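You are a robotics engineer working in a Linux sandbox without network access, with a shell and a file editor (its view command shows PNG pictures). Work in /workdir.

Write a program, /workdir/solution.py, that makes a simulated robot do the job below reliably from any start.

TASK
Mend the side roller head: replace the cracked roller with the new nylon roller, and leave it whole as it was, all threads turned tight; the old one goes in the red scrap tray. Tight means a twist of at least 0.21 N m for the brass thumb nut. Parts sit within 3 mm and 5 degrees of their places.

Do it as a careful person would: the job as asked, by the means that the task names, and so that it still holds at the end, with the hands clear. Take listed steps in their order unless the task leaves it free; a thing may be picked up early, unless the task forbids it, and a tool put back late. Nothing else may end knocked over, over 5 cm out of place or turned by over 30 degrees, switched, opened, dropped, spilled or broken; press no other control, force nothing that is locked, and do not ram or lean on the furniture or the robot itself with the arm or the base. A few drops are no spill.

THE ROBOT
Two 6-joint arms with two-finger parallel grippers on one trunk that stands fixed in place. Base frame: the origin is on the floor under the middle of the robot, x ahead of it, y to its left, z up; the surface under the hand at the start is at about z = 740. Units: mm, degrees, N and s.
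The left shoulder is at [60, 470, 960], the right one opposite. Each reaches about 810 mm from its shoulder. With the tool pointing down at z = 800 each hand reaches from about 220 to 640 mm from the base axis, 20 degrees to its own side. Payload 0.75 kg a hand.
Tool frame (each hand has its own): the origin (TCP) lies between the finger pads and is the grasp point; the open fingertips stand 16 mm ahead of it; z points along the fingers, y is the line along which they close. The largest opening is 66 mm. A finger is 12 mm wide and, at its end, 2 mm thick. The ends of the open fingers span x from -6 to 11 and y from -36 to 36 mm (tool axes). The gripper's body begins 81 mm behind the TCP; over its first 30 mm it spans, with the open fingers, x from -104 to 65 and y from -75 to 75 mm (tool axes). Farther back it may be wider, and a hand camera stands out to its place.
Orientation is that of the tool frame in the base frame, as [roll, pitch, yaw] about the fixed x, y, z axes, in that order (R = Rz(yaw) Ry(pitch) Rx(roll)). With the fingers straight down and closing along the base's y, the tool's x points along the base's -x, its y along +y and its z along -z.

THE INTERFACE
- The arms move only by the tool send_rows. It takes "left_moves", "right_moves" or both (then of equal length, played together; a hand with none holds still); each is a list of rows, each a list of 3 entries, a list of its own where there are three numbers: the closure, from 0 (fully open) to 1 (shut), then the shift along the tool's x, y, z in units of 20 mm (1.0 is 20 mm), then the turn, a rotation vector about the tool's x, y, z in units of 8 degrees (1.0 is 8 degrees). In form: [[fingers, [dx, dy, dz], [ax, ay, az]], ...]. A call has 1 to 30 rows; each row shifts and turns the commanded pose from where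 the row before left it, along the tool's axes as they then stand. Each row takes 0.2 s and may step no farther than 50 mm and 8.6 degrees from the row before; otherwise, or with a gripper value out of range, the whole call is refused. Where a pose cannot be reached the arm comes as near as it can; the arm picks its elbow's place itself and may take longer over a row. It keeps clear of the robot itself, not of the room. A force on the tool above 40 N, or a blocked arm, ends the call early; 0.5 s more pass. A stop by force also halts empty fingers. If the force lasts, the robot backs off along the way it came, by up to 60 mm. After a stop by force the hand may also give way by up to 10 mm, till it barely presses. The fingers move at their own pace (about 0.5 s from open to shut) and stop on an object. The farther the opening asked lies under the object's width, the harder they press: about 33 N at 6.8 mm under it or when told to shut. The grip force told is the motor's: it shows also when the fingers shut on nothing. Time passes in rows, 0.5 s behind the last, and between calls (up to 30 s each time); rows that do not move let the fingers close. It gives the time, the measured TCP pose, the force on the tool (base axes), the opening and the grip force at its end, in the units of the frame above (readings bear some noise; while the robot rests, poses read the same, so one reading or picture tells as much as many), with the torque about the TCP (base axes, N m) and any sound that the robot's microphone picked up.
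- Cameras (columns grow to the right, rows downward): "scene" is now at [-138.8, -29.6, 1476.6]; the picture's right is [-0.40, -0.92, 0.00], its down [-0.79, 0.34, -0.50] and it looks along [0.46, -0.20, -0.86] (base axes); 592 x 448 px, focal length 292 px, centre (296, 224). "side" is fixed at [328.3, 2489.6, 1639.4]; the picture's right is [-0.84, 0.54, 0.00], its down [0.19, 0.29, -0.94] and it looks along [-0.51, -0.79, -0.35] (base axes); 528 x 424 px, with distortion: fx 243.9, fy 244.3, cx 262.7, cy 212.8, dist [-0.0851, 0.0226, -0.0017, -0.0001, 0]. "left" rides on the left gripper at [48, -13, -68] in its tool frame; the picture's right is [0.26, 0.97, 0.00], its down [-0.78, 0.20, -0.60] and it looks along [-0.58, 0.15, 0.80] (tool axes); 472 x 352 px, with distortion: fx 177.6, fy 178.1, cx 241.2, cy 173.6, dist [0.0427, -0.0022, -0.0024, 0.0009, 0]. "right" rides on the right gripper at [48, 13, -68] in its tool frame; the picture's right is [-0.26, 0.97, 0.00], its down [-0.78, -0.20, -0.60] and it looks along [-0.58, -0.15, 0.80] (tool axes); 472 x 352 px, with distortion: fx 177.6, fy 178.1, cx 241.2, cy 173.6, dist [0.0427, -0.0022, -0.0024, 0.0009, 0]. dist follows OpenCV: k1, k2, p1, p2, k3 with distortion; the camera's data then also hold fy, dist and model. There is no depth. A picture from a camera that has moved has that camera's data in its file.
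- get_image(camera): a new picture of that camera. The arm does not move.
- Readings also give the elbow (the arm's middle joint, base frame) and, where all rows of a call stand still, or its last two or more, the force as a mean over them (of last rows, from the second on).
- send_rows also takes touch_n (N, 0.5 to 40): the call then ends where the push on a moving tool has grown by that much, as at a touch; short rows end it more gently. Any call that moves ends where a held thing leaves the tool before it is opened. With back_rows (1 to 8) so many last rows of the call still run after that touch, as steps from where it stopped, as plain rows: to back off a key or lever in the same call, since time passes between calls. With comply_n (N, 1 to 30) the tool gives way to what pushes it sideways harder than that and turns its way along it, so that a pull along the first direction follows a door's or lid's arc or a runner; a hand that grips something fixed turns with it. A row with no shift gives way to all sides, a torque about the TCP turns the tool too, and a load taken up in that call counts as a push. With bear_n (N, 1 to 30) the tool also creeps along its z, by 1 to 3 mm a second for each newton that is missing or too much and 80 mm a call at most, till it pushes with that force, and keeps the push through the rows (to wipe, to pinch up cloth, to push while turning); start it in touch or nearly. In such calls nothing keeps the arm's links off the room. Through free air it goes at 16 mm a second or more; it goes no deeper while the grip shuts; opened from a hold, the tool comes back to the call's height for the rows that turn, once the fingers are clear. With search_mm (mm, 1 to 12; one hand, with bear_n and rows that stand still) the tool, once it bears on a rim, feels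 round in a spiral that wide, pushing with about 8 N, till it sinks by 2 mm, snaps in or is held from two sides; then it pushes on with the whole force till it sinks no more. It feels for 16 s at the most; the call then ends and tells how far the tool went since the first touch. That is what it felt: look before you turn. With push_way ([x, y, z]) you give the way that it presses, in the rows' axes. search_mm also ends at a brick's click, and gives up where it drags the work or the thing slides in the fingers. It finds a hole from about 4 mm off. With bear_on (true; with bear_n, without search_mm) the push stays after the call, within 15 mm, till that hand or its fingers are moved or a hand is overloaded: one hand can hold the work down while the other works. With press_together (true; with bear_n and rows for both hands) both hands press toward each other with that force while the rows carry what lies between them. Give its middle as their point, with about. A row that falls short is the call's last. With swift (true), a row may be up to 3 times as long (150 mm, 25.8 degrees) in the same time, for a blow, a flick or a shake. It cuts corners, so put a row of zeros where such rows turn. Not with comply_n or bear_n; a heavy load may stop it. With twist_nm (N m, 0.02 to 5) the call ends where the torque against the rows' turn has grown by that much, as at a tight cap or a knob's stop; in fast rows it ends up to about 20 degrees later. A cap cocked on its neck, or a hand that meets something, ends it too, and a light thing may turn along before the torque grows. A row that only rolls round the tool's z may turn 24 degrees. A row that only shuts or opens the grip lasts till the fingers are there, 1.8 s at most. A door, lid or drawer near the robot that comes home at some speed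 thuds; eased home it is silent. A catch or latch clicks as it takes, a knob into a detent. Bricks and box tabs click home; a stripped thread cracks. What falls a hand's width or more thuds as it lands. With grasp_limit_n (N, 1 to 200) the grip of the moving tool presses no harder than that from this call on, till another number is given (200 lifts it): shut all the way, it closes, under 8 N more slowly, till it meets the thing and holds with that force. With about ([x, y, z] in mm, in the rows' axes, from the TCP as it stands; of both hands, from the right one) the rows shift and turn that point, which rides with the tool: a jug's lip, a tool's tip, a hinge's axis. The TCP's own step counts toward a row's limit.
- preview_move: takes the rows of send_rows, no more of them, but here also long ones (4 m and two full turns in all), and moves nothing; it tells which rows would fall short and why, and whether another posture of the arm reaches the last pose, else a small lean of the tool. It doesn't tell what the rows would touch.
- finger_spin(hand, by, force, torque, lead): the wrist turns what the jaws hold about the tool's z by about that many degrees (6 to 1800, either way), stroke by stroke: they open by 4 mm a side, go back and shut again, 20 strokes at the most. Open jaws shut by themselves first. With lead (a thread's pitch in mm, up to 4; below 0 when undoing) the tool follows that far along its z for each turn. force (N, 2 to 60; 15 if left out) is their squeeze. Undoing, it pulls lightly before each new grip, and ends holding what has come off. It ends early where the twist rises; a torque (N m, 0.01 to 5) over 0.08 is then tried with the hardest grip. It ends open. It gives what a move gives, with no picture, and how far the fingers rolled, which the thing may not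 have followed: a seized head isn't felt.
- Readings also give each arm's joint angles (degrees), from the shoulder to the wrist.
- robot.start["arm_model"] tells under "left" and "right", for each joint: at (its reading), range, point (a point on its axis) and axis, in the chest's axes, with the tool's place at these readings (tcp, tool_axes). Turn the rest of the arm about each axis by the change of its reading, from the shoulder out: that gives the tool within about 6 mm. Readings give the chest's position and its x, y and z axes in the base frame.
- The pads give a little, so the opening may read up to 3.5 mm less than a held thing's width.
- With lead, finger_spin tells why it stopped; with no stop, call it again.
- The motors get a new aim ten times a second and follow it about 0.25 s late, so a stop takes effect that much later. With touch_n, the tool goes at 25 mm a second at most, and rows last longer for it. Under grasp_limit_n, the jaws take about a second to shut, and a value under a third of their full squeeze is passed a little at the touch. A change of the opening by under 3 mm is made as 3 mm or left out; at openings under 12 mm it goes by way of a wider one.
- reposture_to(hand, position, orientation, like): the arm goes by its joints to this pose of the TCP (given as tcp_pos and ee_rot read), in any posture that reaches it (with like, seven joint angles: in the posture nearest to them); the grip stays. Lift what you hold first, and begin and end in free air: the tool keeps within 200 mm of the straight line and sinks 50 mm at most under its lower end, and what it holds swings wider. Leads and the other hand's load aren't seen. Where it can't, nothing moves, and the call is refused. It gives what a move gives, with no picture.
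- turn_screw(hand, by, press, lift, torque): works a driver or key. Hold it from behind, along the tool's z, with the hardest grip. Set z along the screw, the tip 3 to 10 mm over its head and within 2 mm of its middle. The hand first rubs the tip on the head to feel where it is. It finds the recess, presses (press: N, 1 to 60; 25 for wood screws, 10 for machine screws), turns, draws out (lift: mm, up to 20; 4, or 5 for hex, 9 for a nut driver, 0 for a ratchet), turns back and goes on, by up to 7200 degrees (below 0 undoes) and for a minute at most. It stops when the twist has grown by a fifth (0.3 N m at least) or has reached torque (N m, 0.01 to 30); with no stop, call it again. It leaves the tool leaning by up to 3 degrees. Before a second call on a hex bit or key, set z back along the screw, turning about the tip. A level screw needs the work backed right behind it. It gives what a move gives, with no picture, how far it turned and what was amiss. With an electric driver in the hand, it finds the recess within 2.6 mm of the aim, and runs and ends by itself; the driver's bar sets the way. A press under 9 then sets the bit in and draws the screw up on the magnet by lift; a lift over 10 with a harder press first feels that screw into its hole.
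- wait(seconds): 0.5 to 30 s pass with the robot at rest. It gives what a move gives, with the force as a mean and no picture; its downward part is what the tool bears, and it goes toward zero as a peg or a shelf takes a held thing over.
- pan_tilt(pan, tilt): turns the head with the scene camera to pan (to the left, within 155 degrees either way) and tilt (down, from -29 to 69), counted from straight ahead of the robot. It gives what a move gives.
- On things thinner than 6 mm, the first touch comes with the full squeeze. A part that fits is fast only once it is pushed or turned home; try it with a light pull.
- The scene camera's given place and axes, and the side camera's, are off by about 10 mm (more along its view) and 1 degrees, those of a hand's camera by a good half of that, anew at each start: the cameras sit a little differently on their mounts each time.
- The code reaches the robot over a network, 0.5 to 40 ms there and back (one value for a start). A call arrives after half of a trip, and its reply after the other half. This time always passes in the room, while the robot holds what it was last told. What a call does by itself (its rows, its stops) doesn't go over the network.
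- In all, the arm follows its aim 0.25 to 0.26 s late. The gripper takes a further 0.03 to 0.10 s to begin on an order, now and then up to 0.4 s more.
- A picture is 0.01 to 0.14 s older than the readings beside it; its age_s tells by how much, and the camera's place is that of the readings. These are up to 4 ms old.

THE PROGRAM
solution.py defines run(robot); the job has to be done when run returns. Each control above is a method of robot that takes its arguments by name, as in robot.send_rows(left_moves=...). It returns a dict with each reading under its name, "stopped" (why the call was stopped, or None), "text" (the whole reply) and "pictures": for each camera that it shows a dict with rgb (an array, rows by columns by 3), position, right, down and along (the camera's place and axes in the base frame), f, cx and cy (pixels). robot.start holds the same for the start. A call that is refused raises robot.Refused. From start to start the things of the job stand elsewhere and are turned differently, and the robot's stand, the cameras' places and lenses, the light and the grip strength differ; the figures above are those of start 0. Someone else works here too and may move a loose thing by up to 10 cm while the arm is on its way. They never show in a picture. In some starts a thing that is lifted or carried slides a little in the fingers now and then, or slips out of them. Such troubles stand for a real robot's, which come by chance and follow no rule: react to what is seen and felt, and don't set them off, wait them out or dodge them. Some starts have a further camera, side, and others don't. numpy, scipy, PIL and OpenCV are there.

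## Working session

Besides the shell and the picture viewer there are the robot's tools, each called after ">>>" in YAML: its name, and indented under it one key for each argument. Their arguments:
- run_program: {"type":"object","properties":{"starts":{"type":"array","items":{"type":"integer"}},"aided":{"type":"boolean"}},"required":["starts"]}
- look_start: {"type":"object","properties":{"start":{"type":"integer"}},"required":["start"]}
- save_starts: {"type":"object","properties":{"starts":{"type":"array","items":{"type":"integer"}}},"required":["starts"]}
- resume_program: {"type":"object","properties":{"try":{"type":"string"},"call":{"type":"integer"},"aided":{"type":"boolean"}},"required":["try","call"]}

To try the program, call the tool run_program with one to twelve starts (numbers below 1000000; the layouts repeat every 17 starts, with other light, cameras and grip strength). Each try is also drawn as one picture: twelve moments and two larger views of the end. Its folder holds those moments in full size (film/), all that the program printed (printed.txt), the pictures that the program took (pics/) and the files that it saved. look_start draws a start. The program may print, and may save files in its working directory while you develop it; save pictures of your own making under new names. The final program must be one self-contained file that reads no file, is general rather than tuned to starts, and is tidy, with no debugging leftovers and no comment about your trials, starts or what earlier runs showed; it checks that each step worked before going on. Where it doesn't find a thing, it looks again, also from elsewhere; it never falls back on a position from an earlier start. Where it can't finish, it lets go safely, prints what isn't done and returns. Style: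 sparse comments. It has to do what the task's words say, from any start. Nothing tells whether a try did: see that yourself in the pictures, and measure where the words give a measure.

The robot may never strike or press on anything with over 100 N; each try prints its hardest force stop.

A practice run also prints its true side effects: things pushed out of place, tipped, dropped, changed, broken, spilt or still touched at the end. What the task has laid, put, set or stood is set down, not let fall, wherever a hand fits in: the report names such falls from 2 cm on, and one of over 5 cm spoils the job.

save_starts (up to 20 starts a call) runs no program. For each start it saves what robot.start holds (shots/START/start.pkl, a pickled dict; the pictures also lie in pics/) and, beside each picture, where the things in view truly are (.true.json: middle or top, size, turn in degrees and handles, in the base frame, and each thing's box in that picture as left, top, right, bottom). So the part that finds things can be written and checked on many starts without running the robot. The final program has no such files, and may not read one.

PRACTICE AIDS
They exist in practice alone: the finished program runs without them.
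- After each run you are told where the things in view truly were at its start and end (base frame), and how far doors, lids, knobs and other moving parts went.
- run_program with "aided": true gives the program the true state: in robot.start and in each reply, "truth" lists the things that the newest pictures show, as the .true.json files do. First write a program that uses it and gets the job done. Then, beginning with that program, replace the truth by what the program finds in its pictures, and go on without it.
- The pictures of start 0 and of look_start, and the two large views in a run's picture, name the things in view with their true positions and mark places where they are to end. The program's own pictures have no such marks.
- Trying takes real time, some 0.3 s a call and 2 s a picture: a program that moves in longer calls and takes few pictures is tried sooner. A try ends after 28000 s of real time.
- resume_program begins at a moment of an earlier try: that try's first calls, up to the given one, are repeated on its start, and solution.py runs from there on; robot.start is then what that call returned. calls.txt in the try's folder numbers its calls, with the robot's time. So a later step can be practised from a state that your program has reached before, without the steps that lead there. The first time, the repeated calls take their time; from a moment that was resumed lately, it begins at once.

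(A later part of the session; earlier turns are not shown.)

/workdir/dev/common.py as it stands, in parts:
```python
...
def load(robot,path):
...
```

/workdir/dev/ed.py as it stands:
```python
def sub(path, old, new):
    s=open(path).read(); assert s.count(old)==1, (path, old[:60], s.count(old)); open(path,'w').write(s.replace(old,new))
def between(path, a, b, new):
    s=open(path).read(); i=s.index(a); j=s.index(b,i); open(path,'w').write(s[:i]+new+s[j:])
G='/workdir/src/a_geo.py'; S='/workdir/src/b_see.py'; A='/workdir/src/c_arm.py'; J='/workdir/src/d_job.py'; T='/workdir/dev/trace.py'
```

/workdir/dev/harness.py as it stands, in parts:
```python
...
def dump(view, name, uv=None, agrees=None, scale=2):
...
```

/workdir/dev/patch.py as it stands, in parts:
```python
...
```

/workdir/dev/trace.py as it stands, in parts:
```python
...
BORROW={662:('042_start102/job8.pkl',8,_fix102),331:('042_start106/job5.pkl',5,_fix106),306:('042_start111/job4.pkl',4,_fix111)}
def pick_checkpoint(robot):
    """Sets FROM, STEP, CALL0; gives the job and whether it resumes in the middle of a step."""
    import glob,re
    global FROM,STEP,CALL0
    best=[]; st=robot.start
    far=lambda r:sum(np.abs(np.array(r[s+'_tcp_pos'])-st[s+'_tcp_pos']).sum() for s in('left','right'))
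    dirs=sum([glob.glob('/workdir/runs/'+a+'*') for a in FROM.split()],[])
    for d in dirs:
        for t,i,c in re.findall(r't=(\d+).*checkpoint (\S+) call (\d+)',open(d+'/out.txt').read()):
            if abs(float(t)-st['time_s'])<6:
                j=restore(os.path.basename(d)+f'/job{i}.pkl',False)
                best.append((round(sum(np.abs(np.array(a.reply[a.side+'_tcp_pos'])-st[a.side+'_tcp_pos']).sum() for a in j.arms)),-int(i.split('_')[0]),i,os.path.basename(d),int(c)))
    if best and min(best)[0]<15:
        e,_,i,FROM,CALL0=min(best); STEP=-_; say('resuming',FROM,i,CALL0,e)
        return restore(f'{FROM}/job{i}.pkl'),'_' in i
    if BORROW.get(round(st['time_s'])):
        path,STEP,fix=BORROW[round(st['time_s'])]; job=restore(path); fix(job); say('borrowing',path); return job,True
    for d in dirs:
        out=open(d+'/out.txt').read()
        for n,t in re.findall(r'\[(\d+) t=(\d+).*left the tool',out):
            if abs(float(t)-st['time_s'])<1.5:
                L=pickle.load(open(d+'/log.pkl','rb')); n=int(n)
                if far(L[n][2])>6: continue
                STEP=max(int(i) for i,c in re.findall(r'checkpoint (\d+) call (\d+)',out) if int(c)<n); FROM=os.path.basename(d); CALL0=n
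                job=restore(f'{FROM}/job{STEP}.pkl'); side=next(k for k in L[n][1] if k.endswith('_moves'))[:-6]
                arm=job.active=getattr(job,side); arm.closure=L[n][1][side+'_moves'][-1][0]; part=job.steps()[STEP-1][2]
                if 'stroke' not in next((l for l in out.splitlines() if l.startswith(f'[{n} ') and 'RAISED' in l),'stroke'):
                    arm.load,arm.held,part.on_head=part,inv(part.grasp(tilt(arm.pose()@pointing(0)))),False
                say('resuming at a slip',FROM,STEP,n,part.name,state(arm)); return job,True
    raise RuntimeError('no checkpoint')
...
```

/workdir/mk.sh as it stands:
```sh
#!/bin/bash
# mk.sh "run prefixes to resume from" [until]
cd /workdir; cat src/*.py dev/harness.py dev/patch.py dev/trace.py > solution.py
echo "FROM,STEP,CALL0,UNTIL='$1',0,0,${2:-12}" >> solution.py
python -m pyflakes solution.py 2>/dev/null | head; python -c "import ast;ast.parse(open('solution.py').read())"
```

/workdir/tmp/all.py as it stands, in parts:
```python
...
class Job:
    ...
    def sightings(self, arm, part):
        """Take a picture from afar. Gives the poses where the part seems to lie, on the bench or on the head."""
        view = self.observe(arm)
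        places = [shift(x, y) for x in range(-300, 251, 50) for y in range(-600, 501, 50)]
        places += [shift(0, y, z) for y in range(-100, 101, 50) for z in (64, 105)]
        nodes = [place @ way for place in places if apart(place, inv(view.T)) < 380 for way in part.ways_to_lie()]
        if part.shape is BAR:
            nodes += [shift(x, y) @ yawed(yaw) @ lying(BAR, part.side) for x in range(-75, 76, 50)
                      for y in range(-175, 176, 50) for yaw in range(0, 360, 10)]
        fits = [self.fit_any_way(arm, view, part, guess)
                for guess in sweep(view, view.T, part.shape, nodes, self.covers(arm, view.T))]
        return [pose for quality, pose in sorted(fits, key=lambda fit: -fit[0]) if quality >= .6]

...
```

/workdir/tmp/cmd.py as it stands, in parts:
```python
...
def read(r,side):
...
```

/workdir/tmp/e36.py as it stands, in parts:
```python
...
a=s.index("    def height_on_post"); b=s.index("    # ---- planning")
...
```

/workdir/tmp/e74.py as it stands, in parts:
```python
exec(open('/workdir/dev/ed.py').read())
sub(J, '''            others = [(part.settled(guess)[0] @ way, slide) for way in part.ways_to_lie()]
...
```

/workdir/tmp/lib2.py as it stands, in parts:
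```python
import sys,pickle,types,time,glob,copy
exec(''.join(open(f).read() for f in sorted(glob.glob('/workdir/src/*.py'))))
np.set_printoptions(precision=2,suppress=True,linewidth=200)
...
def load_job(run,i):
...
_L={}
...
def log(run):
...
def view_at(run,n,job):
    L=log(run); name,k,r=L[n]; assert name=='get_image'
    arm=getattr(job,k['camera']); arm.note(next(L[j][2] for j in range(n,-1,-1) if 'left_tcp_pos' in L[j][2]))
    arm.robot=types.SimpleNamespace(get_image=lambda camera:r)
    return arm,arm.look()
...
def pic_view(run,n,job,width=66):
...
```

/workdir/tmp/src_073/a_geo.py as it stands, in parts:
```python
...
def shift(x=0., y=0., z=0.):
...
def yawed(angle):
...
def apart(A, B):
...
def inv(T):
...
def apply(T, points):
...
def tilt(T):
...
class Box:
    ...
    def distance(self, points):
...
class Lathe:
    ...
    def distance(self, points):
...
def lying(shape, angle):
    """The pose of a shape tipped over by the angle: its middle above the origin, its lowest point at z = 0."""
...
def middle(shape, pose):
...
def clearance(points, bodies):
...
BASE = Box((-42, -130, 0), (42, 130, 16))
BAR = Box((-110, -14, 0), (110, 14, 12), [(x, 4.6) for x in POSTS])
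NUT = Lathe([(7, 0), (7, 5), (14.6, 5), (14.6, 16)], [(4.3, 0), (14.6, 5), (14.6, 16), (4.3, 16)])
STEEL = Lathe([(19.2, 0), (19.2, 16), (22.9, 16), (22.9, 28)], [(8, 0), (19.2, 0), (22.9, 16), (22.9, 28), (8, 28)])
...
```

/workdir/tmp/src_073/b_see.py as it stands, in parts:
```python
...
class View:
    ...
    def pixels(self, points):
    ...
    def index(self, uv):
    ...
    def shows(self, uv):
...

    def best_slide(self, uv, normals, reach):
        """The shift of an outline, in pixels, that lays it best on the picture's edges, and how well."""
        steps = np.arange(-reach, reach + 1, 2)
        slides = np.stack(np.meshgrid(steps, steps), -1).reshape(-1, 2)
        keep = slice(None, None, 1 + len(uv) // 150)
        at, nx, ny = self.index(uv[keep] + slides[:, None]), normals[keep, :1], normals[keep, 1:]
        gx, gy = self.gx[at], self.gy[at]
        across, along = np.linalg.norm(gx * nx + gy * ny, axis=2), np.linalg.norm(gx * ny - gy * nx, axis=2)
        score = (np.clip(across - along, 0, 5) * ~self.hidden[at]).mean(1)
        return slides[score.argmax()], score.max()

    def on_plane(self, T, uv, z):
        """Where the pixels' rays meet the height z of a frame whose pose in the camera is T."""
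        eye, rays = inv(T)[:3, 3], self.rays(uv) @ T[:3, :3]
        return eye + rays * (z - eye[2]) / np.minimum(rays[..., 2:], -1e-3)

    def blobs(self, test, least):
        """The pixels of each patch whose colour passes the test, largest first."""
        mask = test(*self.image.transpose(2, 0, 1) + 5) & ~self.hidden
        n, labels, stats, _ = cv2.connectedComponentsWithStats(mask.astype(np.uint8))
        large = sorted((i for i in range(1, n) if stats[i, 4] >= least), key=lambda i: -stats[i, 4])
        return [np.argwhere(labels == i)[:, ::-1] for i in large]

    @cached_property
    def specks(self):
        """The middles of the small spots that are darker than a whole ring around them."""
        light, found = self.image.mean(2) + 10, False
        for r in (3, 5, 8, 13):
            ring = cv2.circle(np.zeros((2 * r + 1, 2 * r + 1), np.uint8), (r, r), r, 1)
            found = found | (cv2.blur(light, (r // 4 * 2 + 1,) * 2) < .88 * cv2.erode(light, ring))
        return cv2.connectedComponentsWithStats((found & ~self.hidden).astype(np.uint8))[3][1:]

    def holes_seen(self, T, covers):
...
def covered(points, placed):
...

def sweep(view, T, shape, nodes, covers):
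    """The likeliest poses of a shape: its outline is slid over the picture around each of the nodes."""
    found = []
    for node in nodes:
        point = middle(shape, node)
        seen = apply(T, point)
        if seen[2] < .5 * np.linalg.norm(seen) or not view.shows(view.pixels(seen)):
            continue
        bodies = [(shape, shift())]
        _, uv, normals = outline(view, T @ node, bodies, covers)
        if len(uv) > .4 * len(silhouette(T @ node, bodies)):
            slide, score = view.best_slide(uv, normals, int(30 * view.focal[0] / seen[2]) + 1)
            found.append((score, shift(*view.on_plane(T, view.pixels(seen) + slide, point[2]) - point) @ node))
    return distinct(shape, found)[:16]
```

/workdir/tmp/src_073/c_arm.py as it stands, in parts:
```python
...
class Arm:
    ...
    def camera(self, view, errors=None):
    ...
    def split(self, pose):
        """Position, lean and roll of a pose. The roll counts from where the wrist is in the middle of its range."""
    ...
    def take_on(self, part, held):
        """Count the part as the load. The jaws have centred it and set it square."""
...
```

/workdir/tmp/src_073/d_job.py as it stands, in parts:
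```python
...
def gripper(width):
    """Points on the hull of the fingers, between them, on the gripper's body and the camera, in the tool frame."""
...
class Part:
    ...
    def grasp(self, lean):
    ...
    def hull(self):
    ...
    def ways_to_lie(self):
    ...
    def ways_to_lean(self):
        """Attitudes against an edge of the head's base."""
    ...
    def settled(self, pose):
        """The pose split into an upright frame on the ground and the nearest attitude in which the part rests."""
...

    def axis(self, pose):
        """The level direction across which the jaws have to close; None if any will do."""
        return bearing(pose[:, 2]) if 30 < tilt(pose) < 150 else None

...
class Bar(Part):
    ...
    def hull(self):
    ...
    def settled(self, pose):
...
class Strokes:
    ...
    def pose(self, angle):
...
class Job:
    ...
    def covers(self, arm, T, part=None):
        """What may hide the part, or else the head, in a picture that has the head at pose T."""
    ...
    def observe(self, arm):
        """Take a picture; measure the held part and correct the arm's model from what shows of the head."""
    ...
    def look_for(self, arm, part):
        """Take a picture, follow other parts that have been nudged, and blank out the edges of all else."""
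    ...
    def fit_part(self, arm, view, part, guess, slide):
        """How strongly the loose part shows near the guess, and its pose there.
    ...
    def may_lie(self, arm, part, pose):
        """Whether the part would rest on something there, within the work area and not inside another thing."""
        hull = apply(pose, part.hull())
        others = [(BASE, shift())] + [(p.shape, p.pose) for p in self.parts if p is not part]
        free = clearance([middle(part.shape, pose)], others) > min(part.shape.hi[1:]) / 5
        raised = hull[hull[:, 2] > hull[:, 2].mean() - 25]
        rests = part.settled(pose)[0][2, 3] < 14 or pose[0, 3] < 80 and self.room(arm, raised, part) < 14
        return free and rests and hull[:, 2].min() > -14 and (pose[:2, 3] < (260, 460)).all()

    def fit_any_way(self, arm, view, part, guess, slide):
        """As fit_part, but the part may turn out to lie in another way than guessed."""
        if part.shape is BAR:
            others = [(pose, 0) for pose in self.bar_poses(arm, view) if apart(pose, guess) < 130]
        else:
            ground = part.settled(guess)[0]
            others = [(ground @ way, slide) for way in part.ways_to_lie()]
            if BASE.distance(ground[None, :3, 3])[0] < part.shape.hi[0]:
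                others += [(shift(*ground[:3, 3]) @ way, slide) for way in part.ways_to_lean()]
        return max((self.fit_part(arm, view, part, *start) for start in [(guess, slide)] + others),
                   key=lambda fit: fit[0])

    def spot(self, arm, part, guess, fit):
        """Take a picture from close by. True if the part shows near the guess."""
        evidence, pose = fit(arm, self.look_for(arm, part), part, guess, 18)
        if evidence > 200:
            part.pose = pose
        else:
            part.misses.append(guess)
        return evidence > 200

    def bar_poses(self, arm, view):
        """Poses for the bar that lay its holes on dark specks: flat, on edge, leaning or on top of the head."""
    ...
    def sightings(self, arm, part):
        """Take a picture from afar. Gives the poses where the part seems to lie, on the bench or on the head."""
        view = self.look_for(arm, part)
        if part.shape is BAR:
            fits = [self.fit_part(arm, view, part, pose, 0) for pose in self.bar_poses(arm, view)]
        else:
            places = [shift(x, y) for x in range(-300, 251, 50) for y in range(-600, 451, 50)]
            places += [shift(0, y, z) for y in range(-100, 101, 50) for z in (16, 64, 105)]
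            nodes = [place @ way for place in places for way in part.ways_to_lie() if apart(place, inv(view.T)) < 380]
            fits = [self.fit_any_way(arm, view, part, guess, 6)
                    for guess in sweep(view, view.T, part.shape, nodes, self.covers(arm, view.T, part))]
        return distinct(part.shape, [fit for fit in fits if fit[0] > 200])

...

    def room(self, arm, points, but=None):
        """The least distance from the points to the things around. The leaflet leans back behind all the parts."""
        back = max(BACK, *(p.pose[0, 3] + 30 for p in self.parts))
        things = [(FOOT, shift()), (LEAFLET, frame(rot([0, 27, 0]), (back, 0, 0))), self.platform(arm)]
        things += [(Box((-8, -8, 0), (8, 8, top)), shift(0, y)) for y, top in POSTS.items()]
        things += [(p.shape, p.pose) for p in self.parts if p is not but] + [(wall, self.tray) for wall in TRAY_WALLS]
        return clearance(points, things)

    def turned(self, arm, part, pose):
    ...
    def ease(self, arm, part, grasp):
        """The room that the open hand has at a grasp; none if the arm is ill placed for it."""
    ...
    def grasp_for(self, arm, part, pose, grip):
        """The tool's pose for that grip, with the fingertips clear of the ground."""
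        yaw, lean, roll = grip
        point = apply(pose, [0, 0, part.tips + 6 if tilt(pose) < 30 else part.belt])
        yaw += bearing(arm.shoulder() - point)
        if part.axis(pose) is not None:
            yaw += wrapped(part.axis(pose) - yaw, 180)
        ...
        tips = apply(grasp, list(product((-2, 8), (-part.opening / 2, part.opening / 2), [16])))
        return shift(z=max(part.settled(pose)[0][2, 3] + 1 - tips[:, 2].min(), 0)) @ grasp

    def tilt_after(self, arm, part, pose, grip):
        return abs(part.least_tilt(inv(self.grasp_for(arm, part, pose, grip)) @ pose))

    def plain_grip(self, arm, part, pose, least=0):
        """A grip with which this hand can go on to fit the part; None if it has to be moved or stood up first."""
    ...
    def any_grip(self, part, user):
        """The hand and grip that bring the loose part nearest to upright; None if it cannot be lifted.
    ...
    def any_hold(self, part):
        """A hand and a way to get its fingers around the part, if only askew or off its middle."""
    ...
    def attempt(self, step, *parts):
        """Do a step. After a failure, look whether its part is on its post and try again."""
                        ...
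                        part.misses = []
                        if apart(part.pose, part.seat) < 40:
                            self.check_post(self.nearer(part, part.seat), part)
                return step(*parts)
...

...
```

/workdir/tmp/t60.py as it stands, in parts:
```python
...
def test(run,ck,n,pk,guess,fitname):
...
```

View /workdir/tmp/sheet.png

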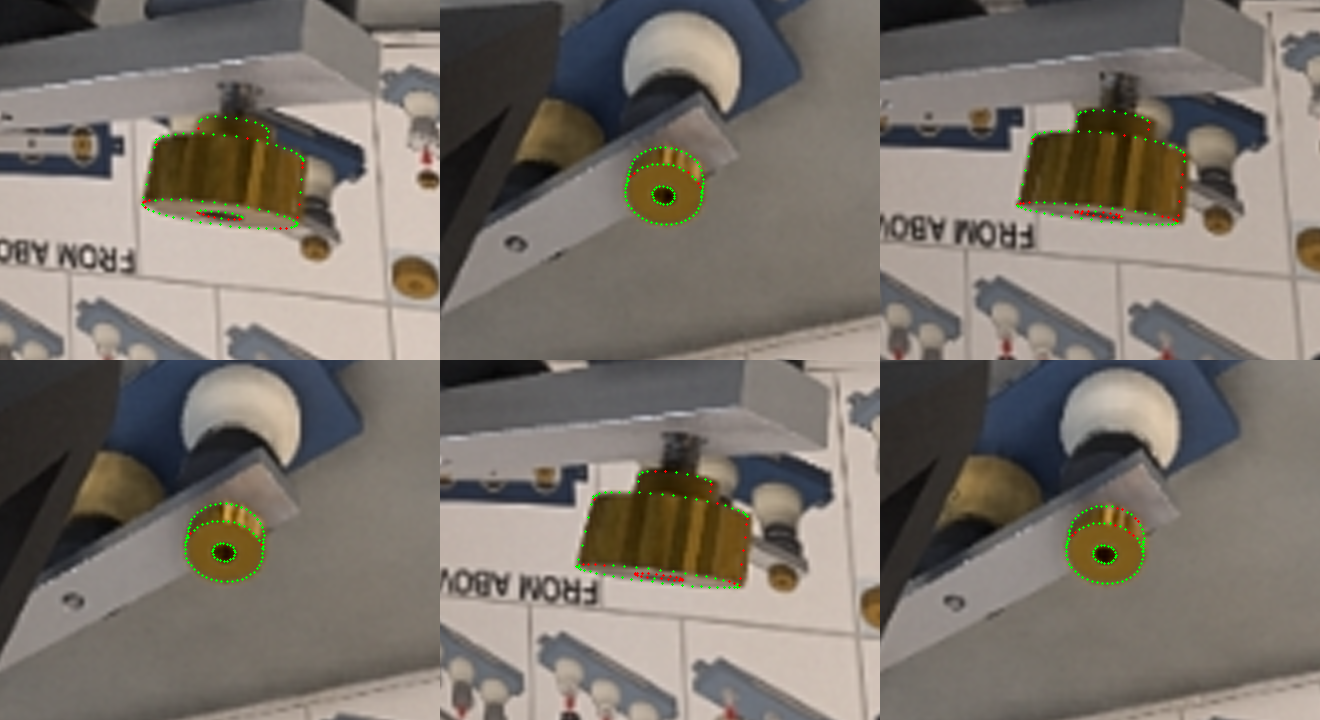

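```bash
cd /workdir && cat > tmp/p153b.py <<'E'
exec(open('/workdir/tmp/lib2.py').read())
job=load_job('074_start153',3); nut=job.nuts[1]; nut.on_head=False; nut.pose=shift(-60,125,0); job.new.pose=shift(-114,136,0)
for n in (125,128,131,134,137,243,245):
    arm=pic_view('073_start153',n,job); job.observe(arm)
    t=time.time(); S=job.sightings(arm,nut); print(n,[(middle(NUT,p).round(),round(tilt(p))) for p in S],round(time.time()-t))
    view=job.look_for(arm,nut)
    print('   blobs',[(len(b),view.on_plane(view.T,b.mean(0),24).round()) for b in view.blobs(brass,15)[:6]])
    places = [shift(x, y) for x in range(-300, 251, 50) for y in range(-600, 451, 50)]
    places += [shift(0, y, z) for y in range(-100, 101, 50) for z in (16, 64, 105)]
    nodes = [place @ way for place in places for way in nut.ways_to_lie() if apart(place, inv(view.T)) < 380]
    G=sweep(view, view.T, NUT, nodes, job.covers(arm, view.T, nut))
    print('   sweep',[middle(NUT,p).round().tolist() for p in G])
E
python tmp/p153b.py
```

```text
125 [] 22
   blobs [(72, array([-34., 106.,  24.])), (48, array([120., 463.,  24.]))]
   sweep [[64.0, 414.0, 11.0], [126.0, 411.0, 8.0], [39.0, 477.0, 15.0], [-2.0, 147.0, 11.0], [250.0, 59.0, 11.0], [180.0, 87.0, 11.0], [65.0, 472.0, 11.0], [148.0, 430.0, 11.0], [125.0, 474.0, 11.0], [233.0, 10.0, 11.0], [197.0, 95.0, 11.0], [89.0, 476.0, 15.0], [191.0, 6.0, 11.0], [187.0, 53.0, 11.0], [52.0, 396.0, 11.0], [0.0, 414.0, 11.0]]
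128 [] 22
   blobs [(112, array([115., 480.,  24.])), (33, array([-34., 107.,  24.])), (32, array([137., 495.,  24.]))]
   sweep [[69.0, 407.0, 11.0], [133.0, 412.0, 11.0], [116.0, 473.0, 11.0], [64.0, 473.0, 11.0], [-7.0, 149.0, 8.0], [-24.0, 412.0, 11.0], [-14.0, 473.0, 11.0], [144.0, 455.0, 11.0], [7.0, 412.0, 11.0], [-49.0, 425.0, 15.0], [48.0, 472.0, 11.0], [179.0, 108.0, 11.0], [20.0, 154.0, 15.0], [-52.0, 442.0, 15.0], [-26.0, 150.0, 11.0], [72.0, 366.0, 15.0]]
131 [] 18
   blobs [(125, array([-34., 107.,  24.]))]
   sweep [[-4.0, 142.0, 11.0], [-26.0, -193.0, 11.0], [-37.0, -204.0, 11.0], [-7.0, 77.0, 31.0], [-13.0, -183.0, 11.0], [-47.0, -250.0, 15.0], [206.0, 106.0, 15.0], [-133.0, 112.0, 15.0], [-9.0, -198.0, 11.0], [-51.0, -216.0, 11.0], [-21.0, 143.0, 15.0], [-13.0, -143.0, 8.0], [-57.0, -262.0, 15.0], [-142.0, 128.0, 15.0], [179.0, 104.0, 11.0], [-125.0, 146.0, 15.0]]
134 [] 21
   blobs [(225, array([-33., 105.,  24.])), (172, array([-48., 104.,  24.])), (158, array([119., 477.,  24.])), (146, array([125., 497.,  24.])), (27, array([121., 481.,  24.])), (20, array([381., -58.,  24.]))]
   sweep [[60.0, 411.0, 8.0], [126.0, 410.0, 11.0], [276.0, 52.0, 11.0], [296.0, -60.0, 11.0], [1.0, 146.0, 8.0], [262.0, -88.0, 11.0], [120.0, 468.0, 11.0], [-39.0, -208.0, 15.0], [241.0, 13.0, 8.0], [262.0, 30.0, 8.0], [148.0, 473.0, 15.0], [245.0, 66.0, 11.0], [216.0, 37.0, 11.0], [85.0, 431.0, 15.0], [136.0, 484.0, 15.0], [259.0, 6.0, 8.0]]
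137 [] 24
   blobs [(221, array([-33., 106.,  24.])), (62, array([-49., 105.,  24.])), (27, array([402.,  -9.,  24.]))]
   sweep [[-46.0, -21.0, 15.0], [-46.0, 73.0, 15.0], [303.0, -42.0, 11.0], [264.0, -86.0, 11.0], [-48.0, 90.0, 15.0], [232.0, 20.0, 15.0], [76.0, -202.0, 15.0], [308.0, -99.0, 11.0], [218.0, 39.0, 11.0], [273.0, -154.0, 15.0], [286.0, -134.0, 11.0], [245.0, -100.0, 11.0], [-29.0, 145.0, 15.0], [216.0, 22.0, 11.0], [264.0, -133.0, 11.0], [269.0, -109.0, 11.0]]
243 [] 21
   blobs [(124, array([-34., 107.,  24.]))]
   sweep [[-34.0, -191.0, 11.0], [-4.0, 142.0, 11.0], [-7.0, 76.0, 31.0], [-14.0, -196.0, 11.0], [-40.0, -209.0, 11.0], [-47.0, -249.0, 15.0], [-135.0, 114.0, 15.0], [-31.0, 138.0, 15.0], [206.0, 106.0, 15.0], [-55.0, -209.0, 11.0], [-53.0, -268.0, 15.0], [0.0, -191.0, 11.0], [176.0, 101.0, 11.0], [-5.0, -145.0, 8.0], [-144.0, 126.0, 15.0], [191.0, 108.0, 11.0]]
245 [] 21
   blobs [(218, array([-33., 105.,  24.])), (169, array([-48., 104.,  24.])), (152, array([117., 476.,  24.])), (106, array([125., 497.,  24.])), (22, array([381., -57.,  24.]))]
   sweep [[62.0, 411.0, 8.0], [126.0, 410.0, 11.0], [288.0, -55.0, 11.0], [275.0, 55.0, 11.0], [-2.0, 144.0, 8.0], [292.0, -70.0, 11.0], [120.0, 468.0, 11.0], [-39.0, -208.0, 15.0], [246.0, 71.0, 11.0], [148.0, 473.0, 15.0], [241.0, 13.0, 8.0], [265.0, 26.0, 11.0], [220.0, 38.0, 11.0], [127.0, 482.0, 11.0], [-37.0, 96.0, 11.0], [259.0, 6.0, 8.0]]
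```

```bash
cd /workdir && nproc && for d in runs/*; do [ -f $d/log.pkl ] && [ -f $d/out.txt ] && n=$(grep -c "sightings" $d/out.txt) && [ $n -gt 0 ] && echo -n "$(basename $d):$n:$(grep sightings $d/out.txt | grep -c 'TRUE \[') "; done; echo; python - <<'E'
import pickle
L=pickle.load(open('/workdir/runs/069_start81/log.pkl','rb'))
t=L[200][2].get('truth') or L[201][2].get('truth') or L[202][2].get('truth'); t=t if isinstance(t,list) else t['things']; print(t[0]); print([a['name'] for a in t])
E
```

```text
2
030_start14:1:1 031_start5:1:0 032_start3:2:2 035_start10:1:1 035_start16:1:1 035_start19:1:1 035_start3:9:9 035_start5:2:2 035_start7:2:2 037_start23:3:3 037_start28:1:1 037_start30:1:1 037_start31:1:1 039_start23:3:3 039_start35:3:3 039_start40:2:2 039_start50:1:1 039_start57:2:2 040_start34:1:1 040_start37:1:1 040_start39:1:1 040_start41:1:1 040_start42:1:1 040_start44:1:1 040_start53:1:1 042_start106:1:1 043_start111:2:2 051_start46:16:16 051_start47:7:7 051_start48:33:33 051_start49:46:46 051_start51:5:5 051_start56:16:16 052_start49:1:1 055_start51:1:0 058_start54:1:1 058_start55:1:1 058_start58:1:1 058_start59:2:2 058_start60:1:1 058_start61:5:5 058_start62:1:1 058_start63:1:1 058_start64:2:2 058_start65:1:1 058_start66:2:2 058_start67:2:2 060_start68:60:60 060_start69:4:4 060_start70:111:43 060_start73:52:48 060_start75:10:10 060_start80:27:27 063_start69:1:0 066_start148:1:1 067_start148:13:0 068_start148:2:0 069_start81:66:60 069_start82:81:61 069_start83:54:45 069_start84:73:73 069_start86:68:63 069_start89:20:20 070_start84:25:25 071_start82:2:2 072_start81:1:1 074_start150:1:1 074_start153:1:1 
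{'name': 'nylon roller', 'centre': [450.0, 15.0, 784.0], 'size': [56.0, 56.0, 40.0], 'yaw': -90.0, 'tilt': 0, 'foot_top_z': [764.0, 804.0]}
['nylon roller', 'steel roller', 'nylon roller', 'steel roller', 'nylon roller', 'steel roller', 'tie bar', 'brass thumb nut', 'brass thumb nut', 'cracked roller', 'hose spigot', 'black thumb nut', 'drain plug', 'vent cap', 'black thumb nut', 'red scrap tray']
```

```bash
cd /workdir && cat > dev/mkcases.py <<'E'
exec(open('/workdir/tmp/lib2.py').read())
import re,os
cases=[]
for d in sorted(glob.glob('/workdir/runs/0[3-7]*')):
    run=os.path.basename(d)
    if not os.path.exists(d+'/log.pkl') or not os.path.exists(d+'/out.txt'): continue
    lines=open(d+'/out.txt').read().splitlines()
    if not any('sightings' in l for l in lines): continue
    cp=None; seen={}
    for l in lines:
        m=re.match(r'\[(\d+) t=.*checkpoint (\S+) call',l)
        if m: cp=m.group(2)
        m=re.match(r'\[(\d+) t=.*sightings (\w) (.*?) ->',l)
        if not m or cp is None or 'bar' in m.group(3): continue
        n,name=int(m.group(1)),m.group(3)
        try:
            job=load_job(run,cp); L=log(run); r=L[n][2]
            if L[n][0]!='get_image' or not r.get('truth'): continue
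            arm,view=view_at(run,n,job); arm.load=None
            part=next(p for p in job.parts if p.name==name and (not p.on_head or p in (job.steel,job.old,*job.nuts)) and (p.shape is not STEEL or p is job.steel))
        except Exception as e:
            print('skip',run,n,repr(e)[:60]); continue
        t=r['truth']; t=t if isinstance(t,list) else t['things']
        key='brass' if part.shape is NUT else 'steel' if part.shape is STEEL else 'crack' if 'crack' in name else 'nylon'
        others=[middle(p.shape,p.pose) for p in job.parts if p is not part and p.shape is part.shape]
        c=[(apply(inv(arm.head),a['centre']),a.get('tilt',0)) for a in t if key in a['name']]
        c=[(p,k) for p,k in c if all(np.linalg.norm(p-o)>25 for o in others)]
        if len(c)!=1: continue
        p,k=c[0]; q=apply(inv(arm.camera(view)),p)
        if q[2]<.5*np.linalg.norm(q) or not view.shows(view.pixels(q)) or np.linalg.norm(q)>450: continue
        if covered(q[None],job.covers(arm,inv(arm.camera(view)),part))[0]: continue
        ep=(name,tuple((p/40).round())); seen[ep]=seen.get(ep,0)+1
        if seen[ep]<=3: cases.append((run,cp,n,job.parts.index(part),p,k))
    _L.clear()
pickle.dump(cases,open('/workdir/tmp/cases.pkl','wb')); print(len(cases))
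from collections import Counter
print(Counter(c[3] for c in cases))
E
time python dev/mkcases.py 2>&1 | tail -20
```

```text
178
Counter({9: 71, 4: 59, 8: 26, 7: 22})
real	0m8.534s
user	0m6.007s
sys	0m2.169s
```

```bash
cd /workdir && cat > dev/bench.py <<'E'
import sys,os
os.environ['OMP_NUM_THREADS']=os.environ['OPENBLAS_NUM_THREADS']='1'
src,out=sys.argv[1:3]
exec(open('/workdir/tmp/lib2.py').read().replace('/workdir/src/','/workdir/'+src+'/'))
cv2.setNumThreads(1)
cases=pickle.load(open('/workdir/tmp/cases.pkl','rb')); res={}
pick=eval(sys.argv[3]) if len(sys.argv)>3 else range(len(cases))
for i in pick:
    run,cp,n,k,p,t=cases[i]
    if run not in _L: _L.clear()
    job=load_job(run,cp); arm,_=view_at(run,n,job); part=job.parts[k]; part.on_head=False
    for a in job.arms: a.load=None
    t0=time.process_time(); S=job.sightings(arm,part)
    res[i]=([np.linalg.norm(middle(part.shape,s)-p) for s in S],time.process_time()-t0,[(middle(part.shape,s),tilt(s)) for s in S])
    pickle.dump(res,open(f'/workdir/tmp/{out}.pkl','wb'))
E
cat > dev/cmp.py <<'E'
import pickle,sys,numpy as np
cases=pickle.load(open('/workdir/tmp/cases.pkl','rb')); R=[]
for a in sys.argv[1:]:
    r={}
    for f in a.split('+'): r.update(pickle.load(open(f'/workdir/tmp/{f}.pkl','rb')))
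    R.append(r)
both=sorted(set.intersection(*map(set,R))); name={4:'steel',7:'nut',8:'nut',9:'new'}
rank=lambda e:next((j for j,d in enumerate(e[0]) if d<30),9)
for kind in ('steel','nut','new'):
    I=[i for i in both if name[cases[i][3]]==kind]
    print(kind,len(I),*[f'| first {sum(rank(r[i])==0 for i in I)} top3 {sum(rank(r[i])<3 for i in I)} false {sum(sum(d>=30 for d in r[i][0][:3]) for i in I)} t {np.mean([r[i][1] for i in I] or [0]):.1f}' for r in R])
for i in both:
    k=[rank(r[i]) for r in R]
    if k[-1]>2 or (k[0]>2): print(i,cases[i][0],cases[i][2],name[cases[i][3]],cases[i][4].round(),cases[i][5],k)
E
nohup python dev/bench.py tmp/src_073 old > tmp/old.log 2>&1 &
python - <<'E'
exec(open('/workdir/dev/ed.py').read())
sub(S,'''    def best_slide(self, uv, normals, reach):
        """The shift of an outline, in pixels, that lays it best on the picture's edges, and how well."""
''','''    def best_slide(self, uv, normals, reach, patches=None):
        """The shift of an outline, in pixels, that lays it best on the picture's edges, and how well.

        Given patches of the right colour, it has to lie around one of these."""
''')
sub(S,'''        score = (np.clip(across - along, 0, 5) * ~self.hidden[at]).mean(1)
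''','''        score = (np.clip(across - along, 0, 5) * ~self.hidden[at]).mean(1)
        if patches is not None:
            centre = (uv.max(0) + uv.min(0)) / 2
            inner, outer = (patches[self.index(centre + k * (uv[keep] - centre) + slides[:, None])] for k in (.6, 1.4))
            score *= inner.mean(1) * (1 - outer.mean(1) / 2)
''')
sub(S,'''    @cached_property
    def specks''','''    def patches(self, test):
        """Where the colour passes the test, taken against the picture's cast and the brightness around."""
        cast = np.median(self.image[~self.hidden], 0) + 5
        around = cv2.medianBlur(self.rgb, 71).mean(2, keepdims=True) + 5
        return test(*((self.image + 5) / (cast / cast.mean() * around)).transpose(2, 0, 1))

    @cached_property
    def specks''')
sub(S,'def sweep(view, T, shape, nodes, covers):','def sweep(view, T, shape, patches, nodes, covers):')
sub(S,'int(30 * view.focal[0] / seen[2]) + 1)','int(30 * view.focal[0] / seen[2]) + 1, patches)')
sub(J,'''            places += [shift(0, y, z) for y in range(-100, 101, 50) for z in (16, 64, 105)]
''','''            places += [shift(x, y, z) for y in range(-100, 101, 50) for x, z in ((-25, 16), (25, 16), (0, 64), (0, 105))]
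''')
sub(J,'''            fits = [self.fit_any_way(arm, view, part, guess, 6)
                    for guess in sweep(view, view.T, part.shape, nodes, self.covers(arm, view.T, part))]
''','''            guesses = sweep(view, view.T, part.shape, view.patches(part.looks), nodes, self.covers(arm, view.T, part))
            fits = [self.fit_any_way(arm, view, part, guess, 6) for guess in guesses]
''')
E
sed -i 's/^    G=sweep(view, view.T, NUT, nodes/    G=sweep(view, view.T, NUT, view.patches(golden), nodes/; s/places += .*/places += [shift(x, y, z) for y in range(-100, 101, 50) for x, z in ((-25, 16), (25, 16), (0, 64), (0, 105))]/' tmp/p153b.py; python tmp/p153b.py | cut -c1-260
```

```text
125 [(array([-40., 105.,  23.]), 26)] 24
   blobs [(72, array([-34., 106.,  24.])), (48, array([120., 463.,  24.]))]
   sweep [[3.0, 414.0, 11.0], [-13.0, 415.0, 15.0], [7.0, 429.0, 8.0], [-40.0, 106.0, 11.0], [-34.0, 426.0, 11.0], [-9.0, -0.0, 31.0], [-9.0, 431.0, 15.0], [124.0, 475.0, 15.0], [140.0, 477.0, 15.0], [22.0, 435.0, 11.0], [136.0, 385.0, 11.0], [123.0, 441.0, 11
128 [] 22
   blobs [(112, array([115., 480.,  24.])), (33, array([-34., 107.,  24.])), (32, array([137., 495.,  24.]))]
   sweep [[-22.0, 413.0, 11.0], [1.0, 416.0, 11.0], [124.0, 381.0, 15.0], [92.0, 459.0, 11.0], [-31.0, 107.0, 15.0], [-7.0, -1.0, 31.0], [56.0, 432.0, 15.0], [140.0, 473.0, 15.0], [13.0, 446.0, 11.0], [90.0, 389.0, 11.0], [94.0, 441.0, 11.0], [121.0, 473.0, 15
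131 [(array([-46., 104.,  18.]), 90)] 17
   blobs [(125, array([-34., 107.,  24.]))]
   sweep [[-11.0, 16.0, 27.0], [-53.0, 104.0, 15.0], [-19.0, -16.0, 27.0], [-42.0, 120.0, 15.0], [-17.0, 126.0, 8.0], [-282.0, -93.0, 8.0], [-281.0, -46.0, 8.0], [-282.0, 1.0, 8.0], [-280.0, 48.0, 8.0], [-235.0, -46.0, 8.0], [-234.0, 1.0, 8.0], [-235.0, 48.0, 
134 [] 23
   blobs [(225, array([-33., 105.,  24.])), (172, array([-48., 104.,  24.])), (158, array([119., 477.,  24.])), (146, array([125., 497.,  24.])), (27, array([121., 481.,  24.])), (20, array([381., -58.,  24.]))]
   sweep [[-46.0, 100.0, 11.0], [85.0, 431.0, 15.0], [145.0, 472.0, 15.0], [144.0, 418.0, 15.0], [78.0, 411.0, 15.0], [143.0, 399.0, 15.0], [120.0, 475.0, 11.0], [145.0, 440.0, 11.0], [140.0, 382.0, 15.0], [70.0, 429.0, 15.0], [114.0, 377.0, 15.0], [87.0, 381.
137 [] 22
   blobs [(221, array([-33., 106.,  24.])), (62, array([-49., 105.,  24.])), (27, array([402.,  -9.,  24.]))]
   sweep [[-39.0, 111.0, 11.0], [1.0, -78.0, 116.0], [-13.0, 7.0, 11.0], [-27.0, 32.0, 120.0], [-20.0, 7.0, 24.0], [-54.0, 118.0, 15.0], [-21.0, -12.0, 31.0], [-30.0, 100.0, 120.0], [-47.0, 85.0, 15.0], [18.0, -94.0, 120.0], [60.0, -191.0, 11.0], [-37.0, 88.0,
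243 [] 17
   blobs [(124, array([-34., 107.,  24.]))]
   sweep [[-17.0, 10.0, 27.0], [-5.0, 19.0, 31.0], [-53.0, 104.0, 15.0], [-19.0, -16.0, 24.0], [-42.0, 120.0, 11.0], [-13.0, 125.0, 8.0], [-282.0, -93.0, 8.0], [-281.0, -46.0, 8.0], [-282.0, 1.0, 8.0], [-282.0, 48.0, 8.0], [-235.0, -46.0, 8.0], [-234.0, 1.0, 8
245 [] 24
   blobs [(218, array([-33., 105.,  24.])), (169, array([-48., 104.,  24.])), (152, array([117., 476.,  24.])), (106, array([125., 497.,  24.])), (22, array([381., -57.,  24.]))]
   sweep [[-46.0, 100.0, 11.0], [-31.0, 101.0, 15.0], [148.0, 422.0, 15.0], [139.0, 485.0, 15.0], [126.0, 472.0, 15.0], [148.0, 402.0, 15.0], [81.0, 429.0, 15.0], [147.0, 438.0, 11.0], [-15.0, 3.0, 31.0], [85.0, 412.0, 15.0], [134.0, 426.0, 15.0], [67.0, 423.0
```

```bash
cd /workdir && python - <<'E'
exec(open('/workdir/dev/ed.py').read())
sub(J,'''            places += [shift(x, y, z) for y in range(-100, 101, 50) for x, z in ((-25, 16), (25, 16), (0, 64), (0, 105))]
''','''            places += [shift(0, y, z) for y in range(-100, 101, 50) for z in (64, 105)]
''')
between(J,'    def fit_any_way(','    def spot(','''    def fit_any_way(self, arm, view, part, guess, slide):
        """As fit_part, but the part may turn out to lie in another way than guessed, or at another depth."""
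        if part.shape is BAR:
            others = [(pose, 0) for pose in self.bar_poses(arm, view) if apart(pose, guess) < 130]
        else:
            point, others = middle(part.shape, guess), []
            ray, ways = point - inv(view.T)[:3, 3], part.ways_to_lie()
            if BASE.distance(point[None])[0] < part.shape.hi[0] + 5:
                ways += [shift(z=BASE.hi[2]) @ way for way in ways] + part.ways_to_lean()
            else:
                ways = [shift(z=part.floor(guess)) @ way for way in ways]
            for way in ways:
                to_point = point - middle(part.shape, way)
                others.append((shift(*to_point - ray * to_point[2] / ray[2]) @ way, slide))
        return max((self.fit_part(arm, view, part, *start) for start in [(guess, slide)] + others),
                   key=lambda fit: fit[0])

''')
sub(J,'''    def axis(self, pose):
        """The level direction''','''    def floor(self, pose):
        return self.settled(pose)[0][2, 3]

    def axis(self, pose):
        """The level direction''')
sub(J,"rests = part.settled(pose)[0][2, 3] < 14","rests = part.floor(pose) < 14")
sub(J,"max(part.settled(pose)[0][2, 3] + 1 - tips[:, 2].min(), 0)","max(part.floor(pose) + 1 - tips[:, 2].min(), 0)")
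E
sed -i 's/places += .*/places += [shift(0, y, z) for y in range(-100, 101, 50) for z in (64, 105)]/' tmp/p153b.py; python tmp/p153b.py | grep -vE "blobs|sweep"| cut -c1-260; grep -n "ease(" src/d_job.py
```

```text
125 [(array([-43., 108.,  29.]), 35)] 24
128 [] 23
131 [(array([-50., 111.,  30.]), 90)] 20
134 [(array([-39., 105.,  24.]), 180)] 25
137 [(array([-39., 105.,  25.]), 0)] 26
243 [(array([-48., 111.,  32.]), 90)] 19
245 [(array([-39., 105.,  25.]), 180)] 25
534:    def ease(self, arm, part, grasp):
566:                     if tilt(pose) < 6 and self.ease(arm, part, self.grasp_for(arm, part, pose, grip)) > margin), None)
577:                     if self.ease(arm, part, self.grasp_for(arm, part, pose, grip)) > margin), None)
588:                if self.ease(arm, part, grasp) > margin and arm.suits(grasp @ shift(z=-55)):
607:                   and self.ease(arm, part, self.grasp_for(arm, part, pose, grip)) > 16
622:                        and self.ease(arm, part, place @ inv(arm.held)) > margin
745:            return sum(min(self.ease(arm, part, shift(*way * far) @ arm.pose()),
```

```bash
cd /workdir && python - <<'E'
exec(open('/workdir/dev/ed.py').read())
sub(J,'''    def room(self, arm, points, but=None):
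        """The least distance from the points to the things around. The leaflet leans back behind all the parts."""
''','''    def room(self, arm, points, but=None, floor=-np.inf):
        """The least distance from the points to the things around, but for what makes up the floor under them.

        The leaflet leans back behind all the parts."""
''')
sub(J,"        return clearance(points, things)\n","        return clearance(np.maximum(points, (-np.inf, -np.inf, floor + 12)), things)\n")
sub(J,'''    def ease(self, arm, part, grasp):
        """The room that the open hand has at a grasp; none if the arm is ill placed for it."""
        room = self.room(arm, apply(grasp, gripper(part.opening)), part)
''','''    def ease(self, arm, part, pose, grasp):
        """The room that the open hand has at a grasp; none if the arm is ill placed for it."""
        room = self.room(arm, apply(grasp, gripper(part.opening)), part, part.floor(pose))
''')
sub(J,'''    def tilt_after(''','''    def grip_ease(self, arm, part, pose, grip):
        return self.ease(arm, part, pose, self.grasp_for(arm, part, pose, grip))

    def tilt_after(''')
s=open(J).read().replace("self.ease(arm, part, self.grasp_for(arm, part, pose, grip))","self.grip_ease(arm, part, pose, grip)"); open(J,'w').write(s)
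sub(J,"self.ease(arm, part, grasp) > margin","self.ease(arm, part, part.pose, grasp) > margin")
sub(J,"self.ease(arm, part, place @ inv(arm.held))","self.ease(arm, part, place, place @ inv(arm.held))")
sub(J,'''            return sum(min(self.ease(arm, part, shift(*way * far) @ arm.pose()),
                           self.room(arm, apply(part.pose, part.hull()) + way * far, part)) for far in (15, 30, 45, 60))
''','''            hull, floor = apply(part.pose, part.hull()), part.floor(part.pose)
            return sum(min(self.ease(arm, part, part.pose, shift(*way * far) @ arm.pose()),
                           self.room(arm, hull + way * far, part, floor)) for far in (15, 30, 45, 60))
''')
sub(J,'''                        if apart(part.pose, part.seat) < 40:
''','''                        if part is not self.new or not self.old.on_head:
''')
E
sed -n 560,612p src/d_job.py; cat > tmp/g153.py <<'E'
exec(open('/workdir/tmp/lib2.py').read())
job=load_job('074_start153',3); nut=job.nuts[1]; nut.on_head=False; job.new.pose=shift(-114,136,0)
def short(r): return None if r is None else (r[0].side,np.round(r[1]))
for name,part in (('nut',nut),):
  for x,y,z in [(-39,105,16),(-38,45,16),(0,43,16),(35,110,16),(0,125,16),(35,42,16),(0,50,105),(0,25,105),(-3,105,105),(-30,-43,16),(0,-125,16)]:
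    out=[]
    for t in (0,90,180):
        part.pose=shift(x,y,z)@yawed(40)@lying(part.shape,t)
        g=job.plain_grip(job.left,part,part.pose); a=job.any_grip(part,job.left)
        h=None
        if a is None:
            try: h=job.any_hold(part)
            except Failed: h=None
        out.append(f't{t}: '+('plain' if g else f'any {short(a)}' if a else f'hold {short(h)}' if h else 'NONE'))
    print((x,y,z),*out,sep='  ')
E
python tmp/g153.py
```

```text
    def grip_ease(self, arm, part, pose, grip):
        return self.ease(arm, part, pose, self.grasp_for(arm, part, pose, grip))

    def tilt_after(self, arm, part, pose, grip):
        return abs(part.least_tilt(inv(self.grasp_for(arm, part, pose, grip)) @ pose))

    def plain_grip(self, arm, part, pose, least=0):
        """A grip with which this hand can go on to fit the part; None if it has to be moved or stood up first."""
        grips = sorted(self.grips(arm, part, pose, range(least, least + 17, 2)), key=lambda g: g[1] + abs(g[0]) / 5)
        return next((grip for margin in (12, 6) for grip in grips
                     if tilt(pose) < 6 and self.grip_ease(arm, part, pose, grip) > margin), None)

    def any_grip(self, part, user):
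        """The hand and grip that bring the loose part nearest to upright; None if it cannot be lifted.

        There is little room to pass the bar on, so its user had better take it."""
        pose, detour = part.pose, 60 * (part.shape is BAR)
        choices = [(arm, grip) for arm in self.arms for grip in self.grips(arm, part, pose, LEANS, ROLLS)]
        choices.sort(key=lambda c: 2 * self.tilt_after(c[0], part, pose, c[1]) + np.abs(c[1]) @ (.2, 1, 4)
                     + detour * (c[0] is not user))
        return next(((arm, grip) for margin in (10, 5) for arm, grip in choices
                     if self.grip_ease(arm, part, pose, grip) > margin), None)

    def any_hold(self, part):
        """A hand and a way to get its fingers around the part, if only askew or off its middle."""
        turns = range(0, 360, 180 if part.shape is BAR else 30)
        alongs = range(-90, 91, 30) if part.shape is BAR else (0,)
        holds = product(alongs, [(part.axis(part.pose) or 0) + turn for turn in turns], LEANS)
        holds = sorted(holds, key=lambda hold: abs(hold[0]) / 3 + abs(hold[2]))
        for margin in (10, 5, 1):
            for hold, arm in product(holds, self.arms):
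                grasp = part.hold_for(part.pose, *hold)
                if self.ease(arm, part, part.pose, grasp) > margin and arm.suits(grasp @ shift(z=-55)):
                    return arm, hold
        raise Failed(f'the {part.name} lies where no hand can take it')

    def crowding(self, arm, part):
        """Another loose part that stands close by this one and is easy to take away; else None."""
        hull = apply(part.pose, part.hull())
        return next((other for other in self.loose_parts(arm, part)
                     if clearance(hull, [(other.shape, other.pose)]) < 15 and not self.in_tray(other)
                     and self.plain_grip(self.nearer(other, other.seat), other, other.pose)), None)

    def serves(self, part, place, users):
        """Whether the work can go on from that place: the users take the part there, or a hand tips it further."""
        ground, attitude = part.settled(place)
        pose = ground @ attitude
        if tilt(pose) < 1:
            return all(user.lean_for(part, self.turned(user, part, pose), 100) <= 5
                       and self.plain_grip(user, part, pose) for user in users)
        return any(self.tilt_after(arm, part, pose, grip) < tilt(pose) - 45
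                   and self.grip_ease(arm, part, pose, grip) > 16
(-39, 105, 16)  t0: plain  t90: hold ('left', array([  0., 130.,  15.]))  t180: any ('left', array([ 0, 21,  0]))
(-38, 45, 16)  t0: any ('left', array([50, 21,  0]))  t90: hold ('left', array([  0., 190.,  33.]))  t180: any ('left', array([50, 45,  0]))
(0, 43, 16)  t0: NONE  t90: NONE  t180: NONE
(35, 110, 16)  t0: plain  t90: any ('left', array([-97.,  15.,   0.]))  t180: any ('left', array([-75,  15,   0]))
(0, 125, 16)  t0: plain  t90: hold ('left', array([  0., 100.,  15.]))  t180: any ('left', array([-50,  39,   0]))
(35, 42, 16)  t0: NONE  t90: NONE  t180: NONE
(0, 50, 105)  t0: plain  t90: any ('right', array([-12.,  15.,  -6.]))  t180: any ('left', array([-25,  45,   0]))
(0, 25, 105)  t0: plain  t90: any ('left', array([ 91., -27.,  12.]))  t180: any ('left', array([-25,  45,   0]))
(-3, 105, 105)  t0: plain  t90: any ('left', array([-94.,  -3.,   0.]))  t180: any ('right', array([25, 45,  0]))
(-30, -43, 16)  t0: hold ('left', array([  0, 180,  33]))  t90: NONE  t180: hold ('left', array([  0, 180,  33]))
(0, -125, 16)  t0: any ('right', array([50, 21,  0]))  t90: hold ('right', array([  0., 280.,  21.]))  t180: any ('right', array([50, 21,  0]))
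```

```bash
cd /workdir && python - <<'E'
exec(open('/workdir/dev/ed.py').read())
sub(T,"def pick_checkpoint(robot):",'''def _fixnut(job,new):
    arm=job.active=job.left; arm.closure=1-18/66; nut=job.nuts[1]; arm.take_on(nut,inv(nut.grasp(0))); job.new.pose=shift(*new)
BORROW.update({186:('074_start153/job2.pkl',2,lambda j:_fixnut(j,(-114,136))),187:('074_start153/job2.pkl',2,lambda j:_fixnut(j,(-114,136))),175:('074_start150/job2.pkl',2,lambda j:_fixnut(j,(-122,135)))})
def pick_checkpoint(robot):''')
E
./mk.sh "none" 3; python dev/cmp.py old | head -30
```

```text
steel 12 | first 6 top3 7 false 13 t 13.8
nut 1 | first 1 top3 1 false 0 t 20.3
new 27 | first 27 top3 27 false 7 t 15.4
5 035_start3 157 steel [-11.   4. 100.] 16 [9]
6 035_start3 165 steel [-11.   4. 100.] 16 [9]
7 035_start3 173 steel [-11.   4. 100.] 16 [9]
28 051_start46 233 steel [-202.  -16.   16.] 0 [3]
29 051_start46 290 steel [-63.   6.  22.] 72 [9]
```

>>> resume_program:
  try: "073_start153"
  call: 94
  aided: true

```text
start 153: the program ran to its end; ended at 310 s after 65 calls; force stops 0; side effects: none; picture: runs/075_start153/film.png
truly, at the start (base frame, mm): nylon roller middle [450.0, 65.0, 784.0], turned -90.0 degrees; steel roller middle [450.0, 65.0, 818.0], turned -90.0 degrees; nylon roller middle [344.0, 52.0, 760.0], turned 110.0 degrees; nylon roller middle [450.0, -105.0, 784.0], turned -90.0 degrees; steel roller middle [450.0, -105.0, 818.0], turned -90.0 degrees; tie bar middle [450.0, -20.0, 839.0], turned -90.0 degrees; brass thumb nut middle [450.0, 65.0, 853.0], turned -90.0 degrees; brass thumb nut middle [450.0, -105.0, 853.0], turned -90.0 degrees; cracked roller middle [450.0, -20.0, 784.0], turned -90.0 degrees; former scrap top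 [465.0, -295.0, 744.0], turned -90.0 degrees; hose spigot middle [433.0, 386.0, 765.0], turned -90.0 degrees; red scrap tray middle [465.0, -295.0, 755.0], turned -90.0 degrees
truly, at the end (base frame, mm): nylon roller middle [450.0, 65.0, 784.0], turned -93.0 degrees; steel roller middle [450.0, 65.0, 818.0], turned -91.0 degrees; nylon roller middle [336.0, 116.0, 760.0], turned 110.0 degrees; steel roller middle [450.0, -20.0, 818.0], turned -90.0 degrees; nylon roller middle [450.0, -105.0, 784.0], turned -90.0 degrees; steel roller middle [450.0, -105.0, 818.0], turned -90.0 degrees; tie bar middle [450.0, -20.0, 839.0], turned -90.0 degrees; brass thumb nut middle [372.0, 200.0, 748.0], turned 108.0 degrees; brass thumb nut middle [450.0, -105.0, 853.0], turned -90.0 degrees; cracked roller middle [450.0, -20.0, 784.0], turned -90.0 degrees; former scrap top [465.0, -295.0, 744.0], turned -90.0 degrees; black thumb nut middle [510.0, 386.0, 756.0], turned 90.0 degrees; vent cap middle [573.0, 386.0, 757.0], turned 90.0 degrees; red scrap tray middle [465.0, -295.0, 755.0], turned -90.0 degrees; float ball middle [573.0, 458.0, 769.0], turned 90.0 degrees
```

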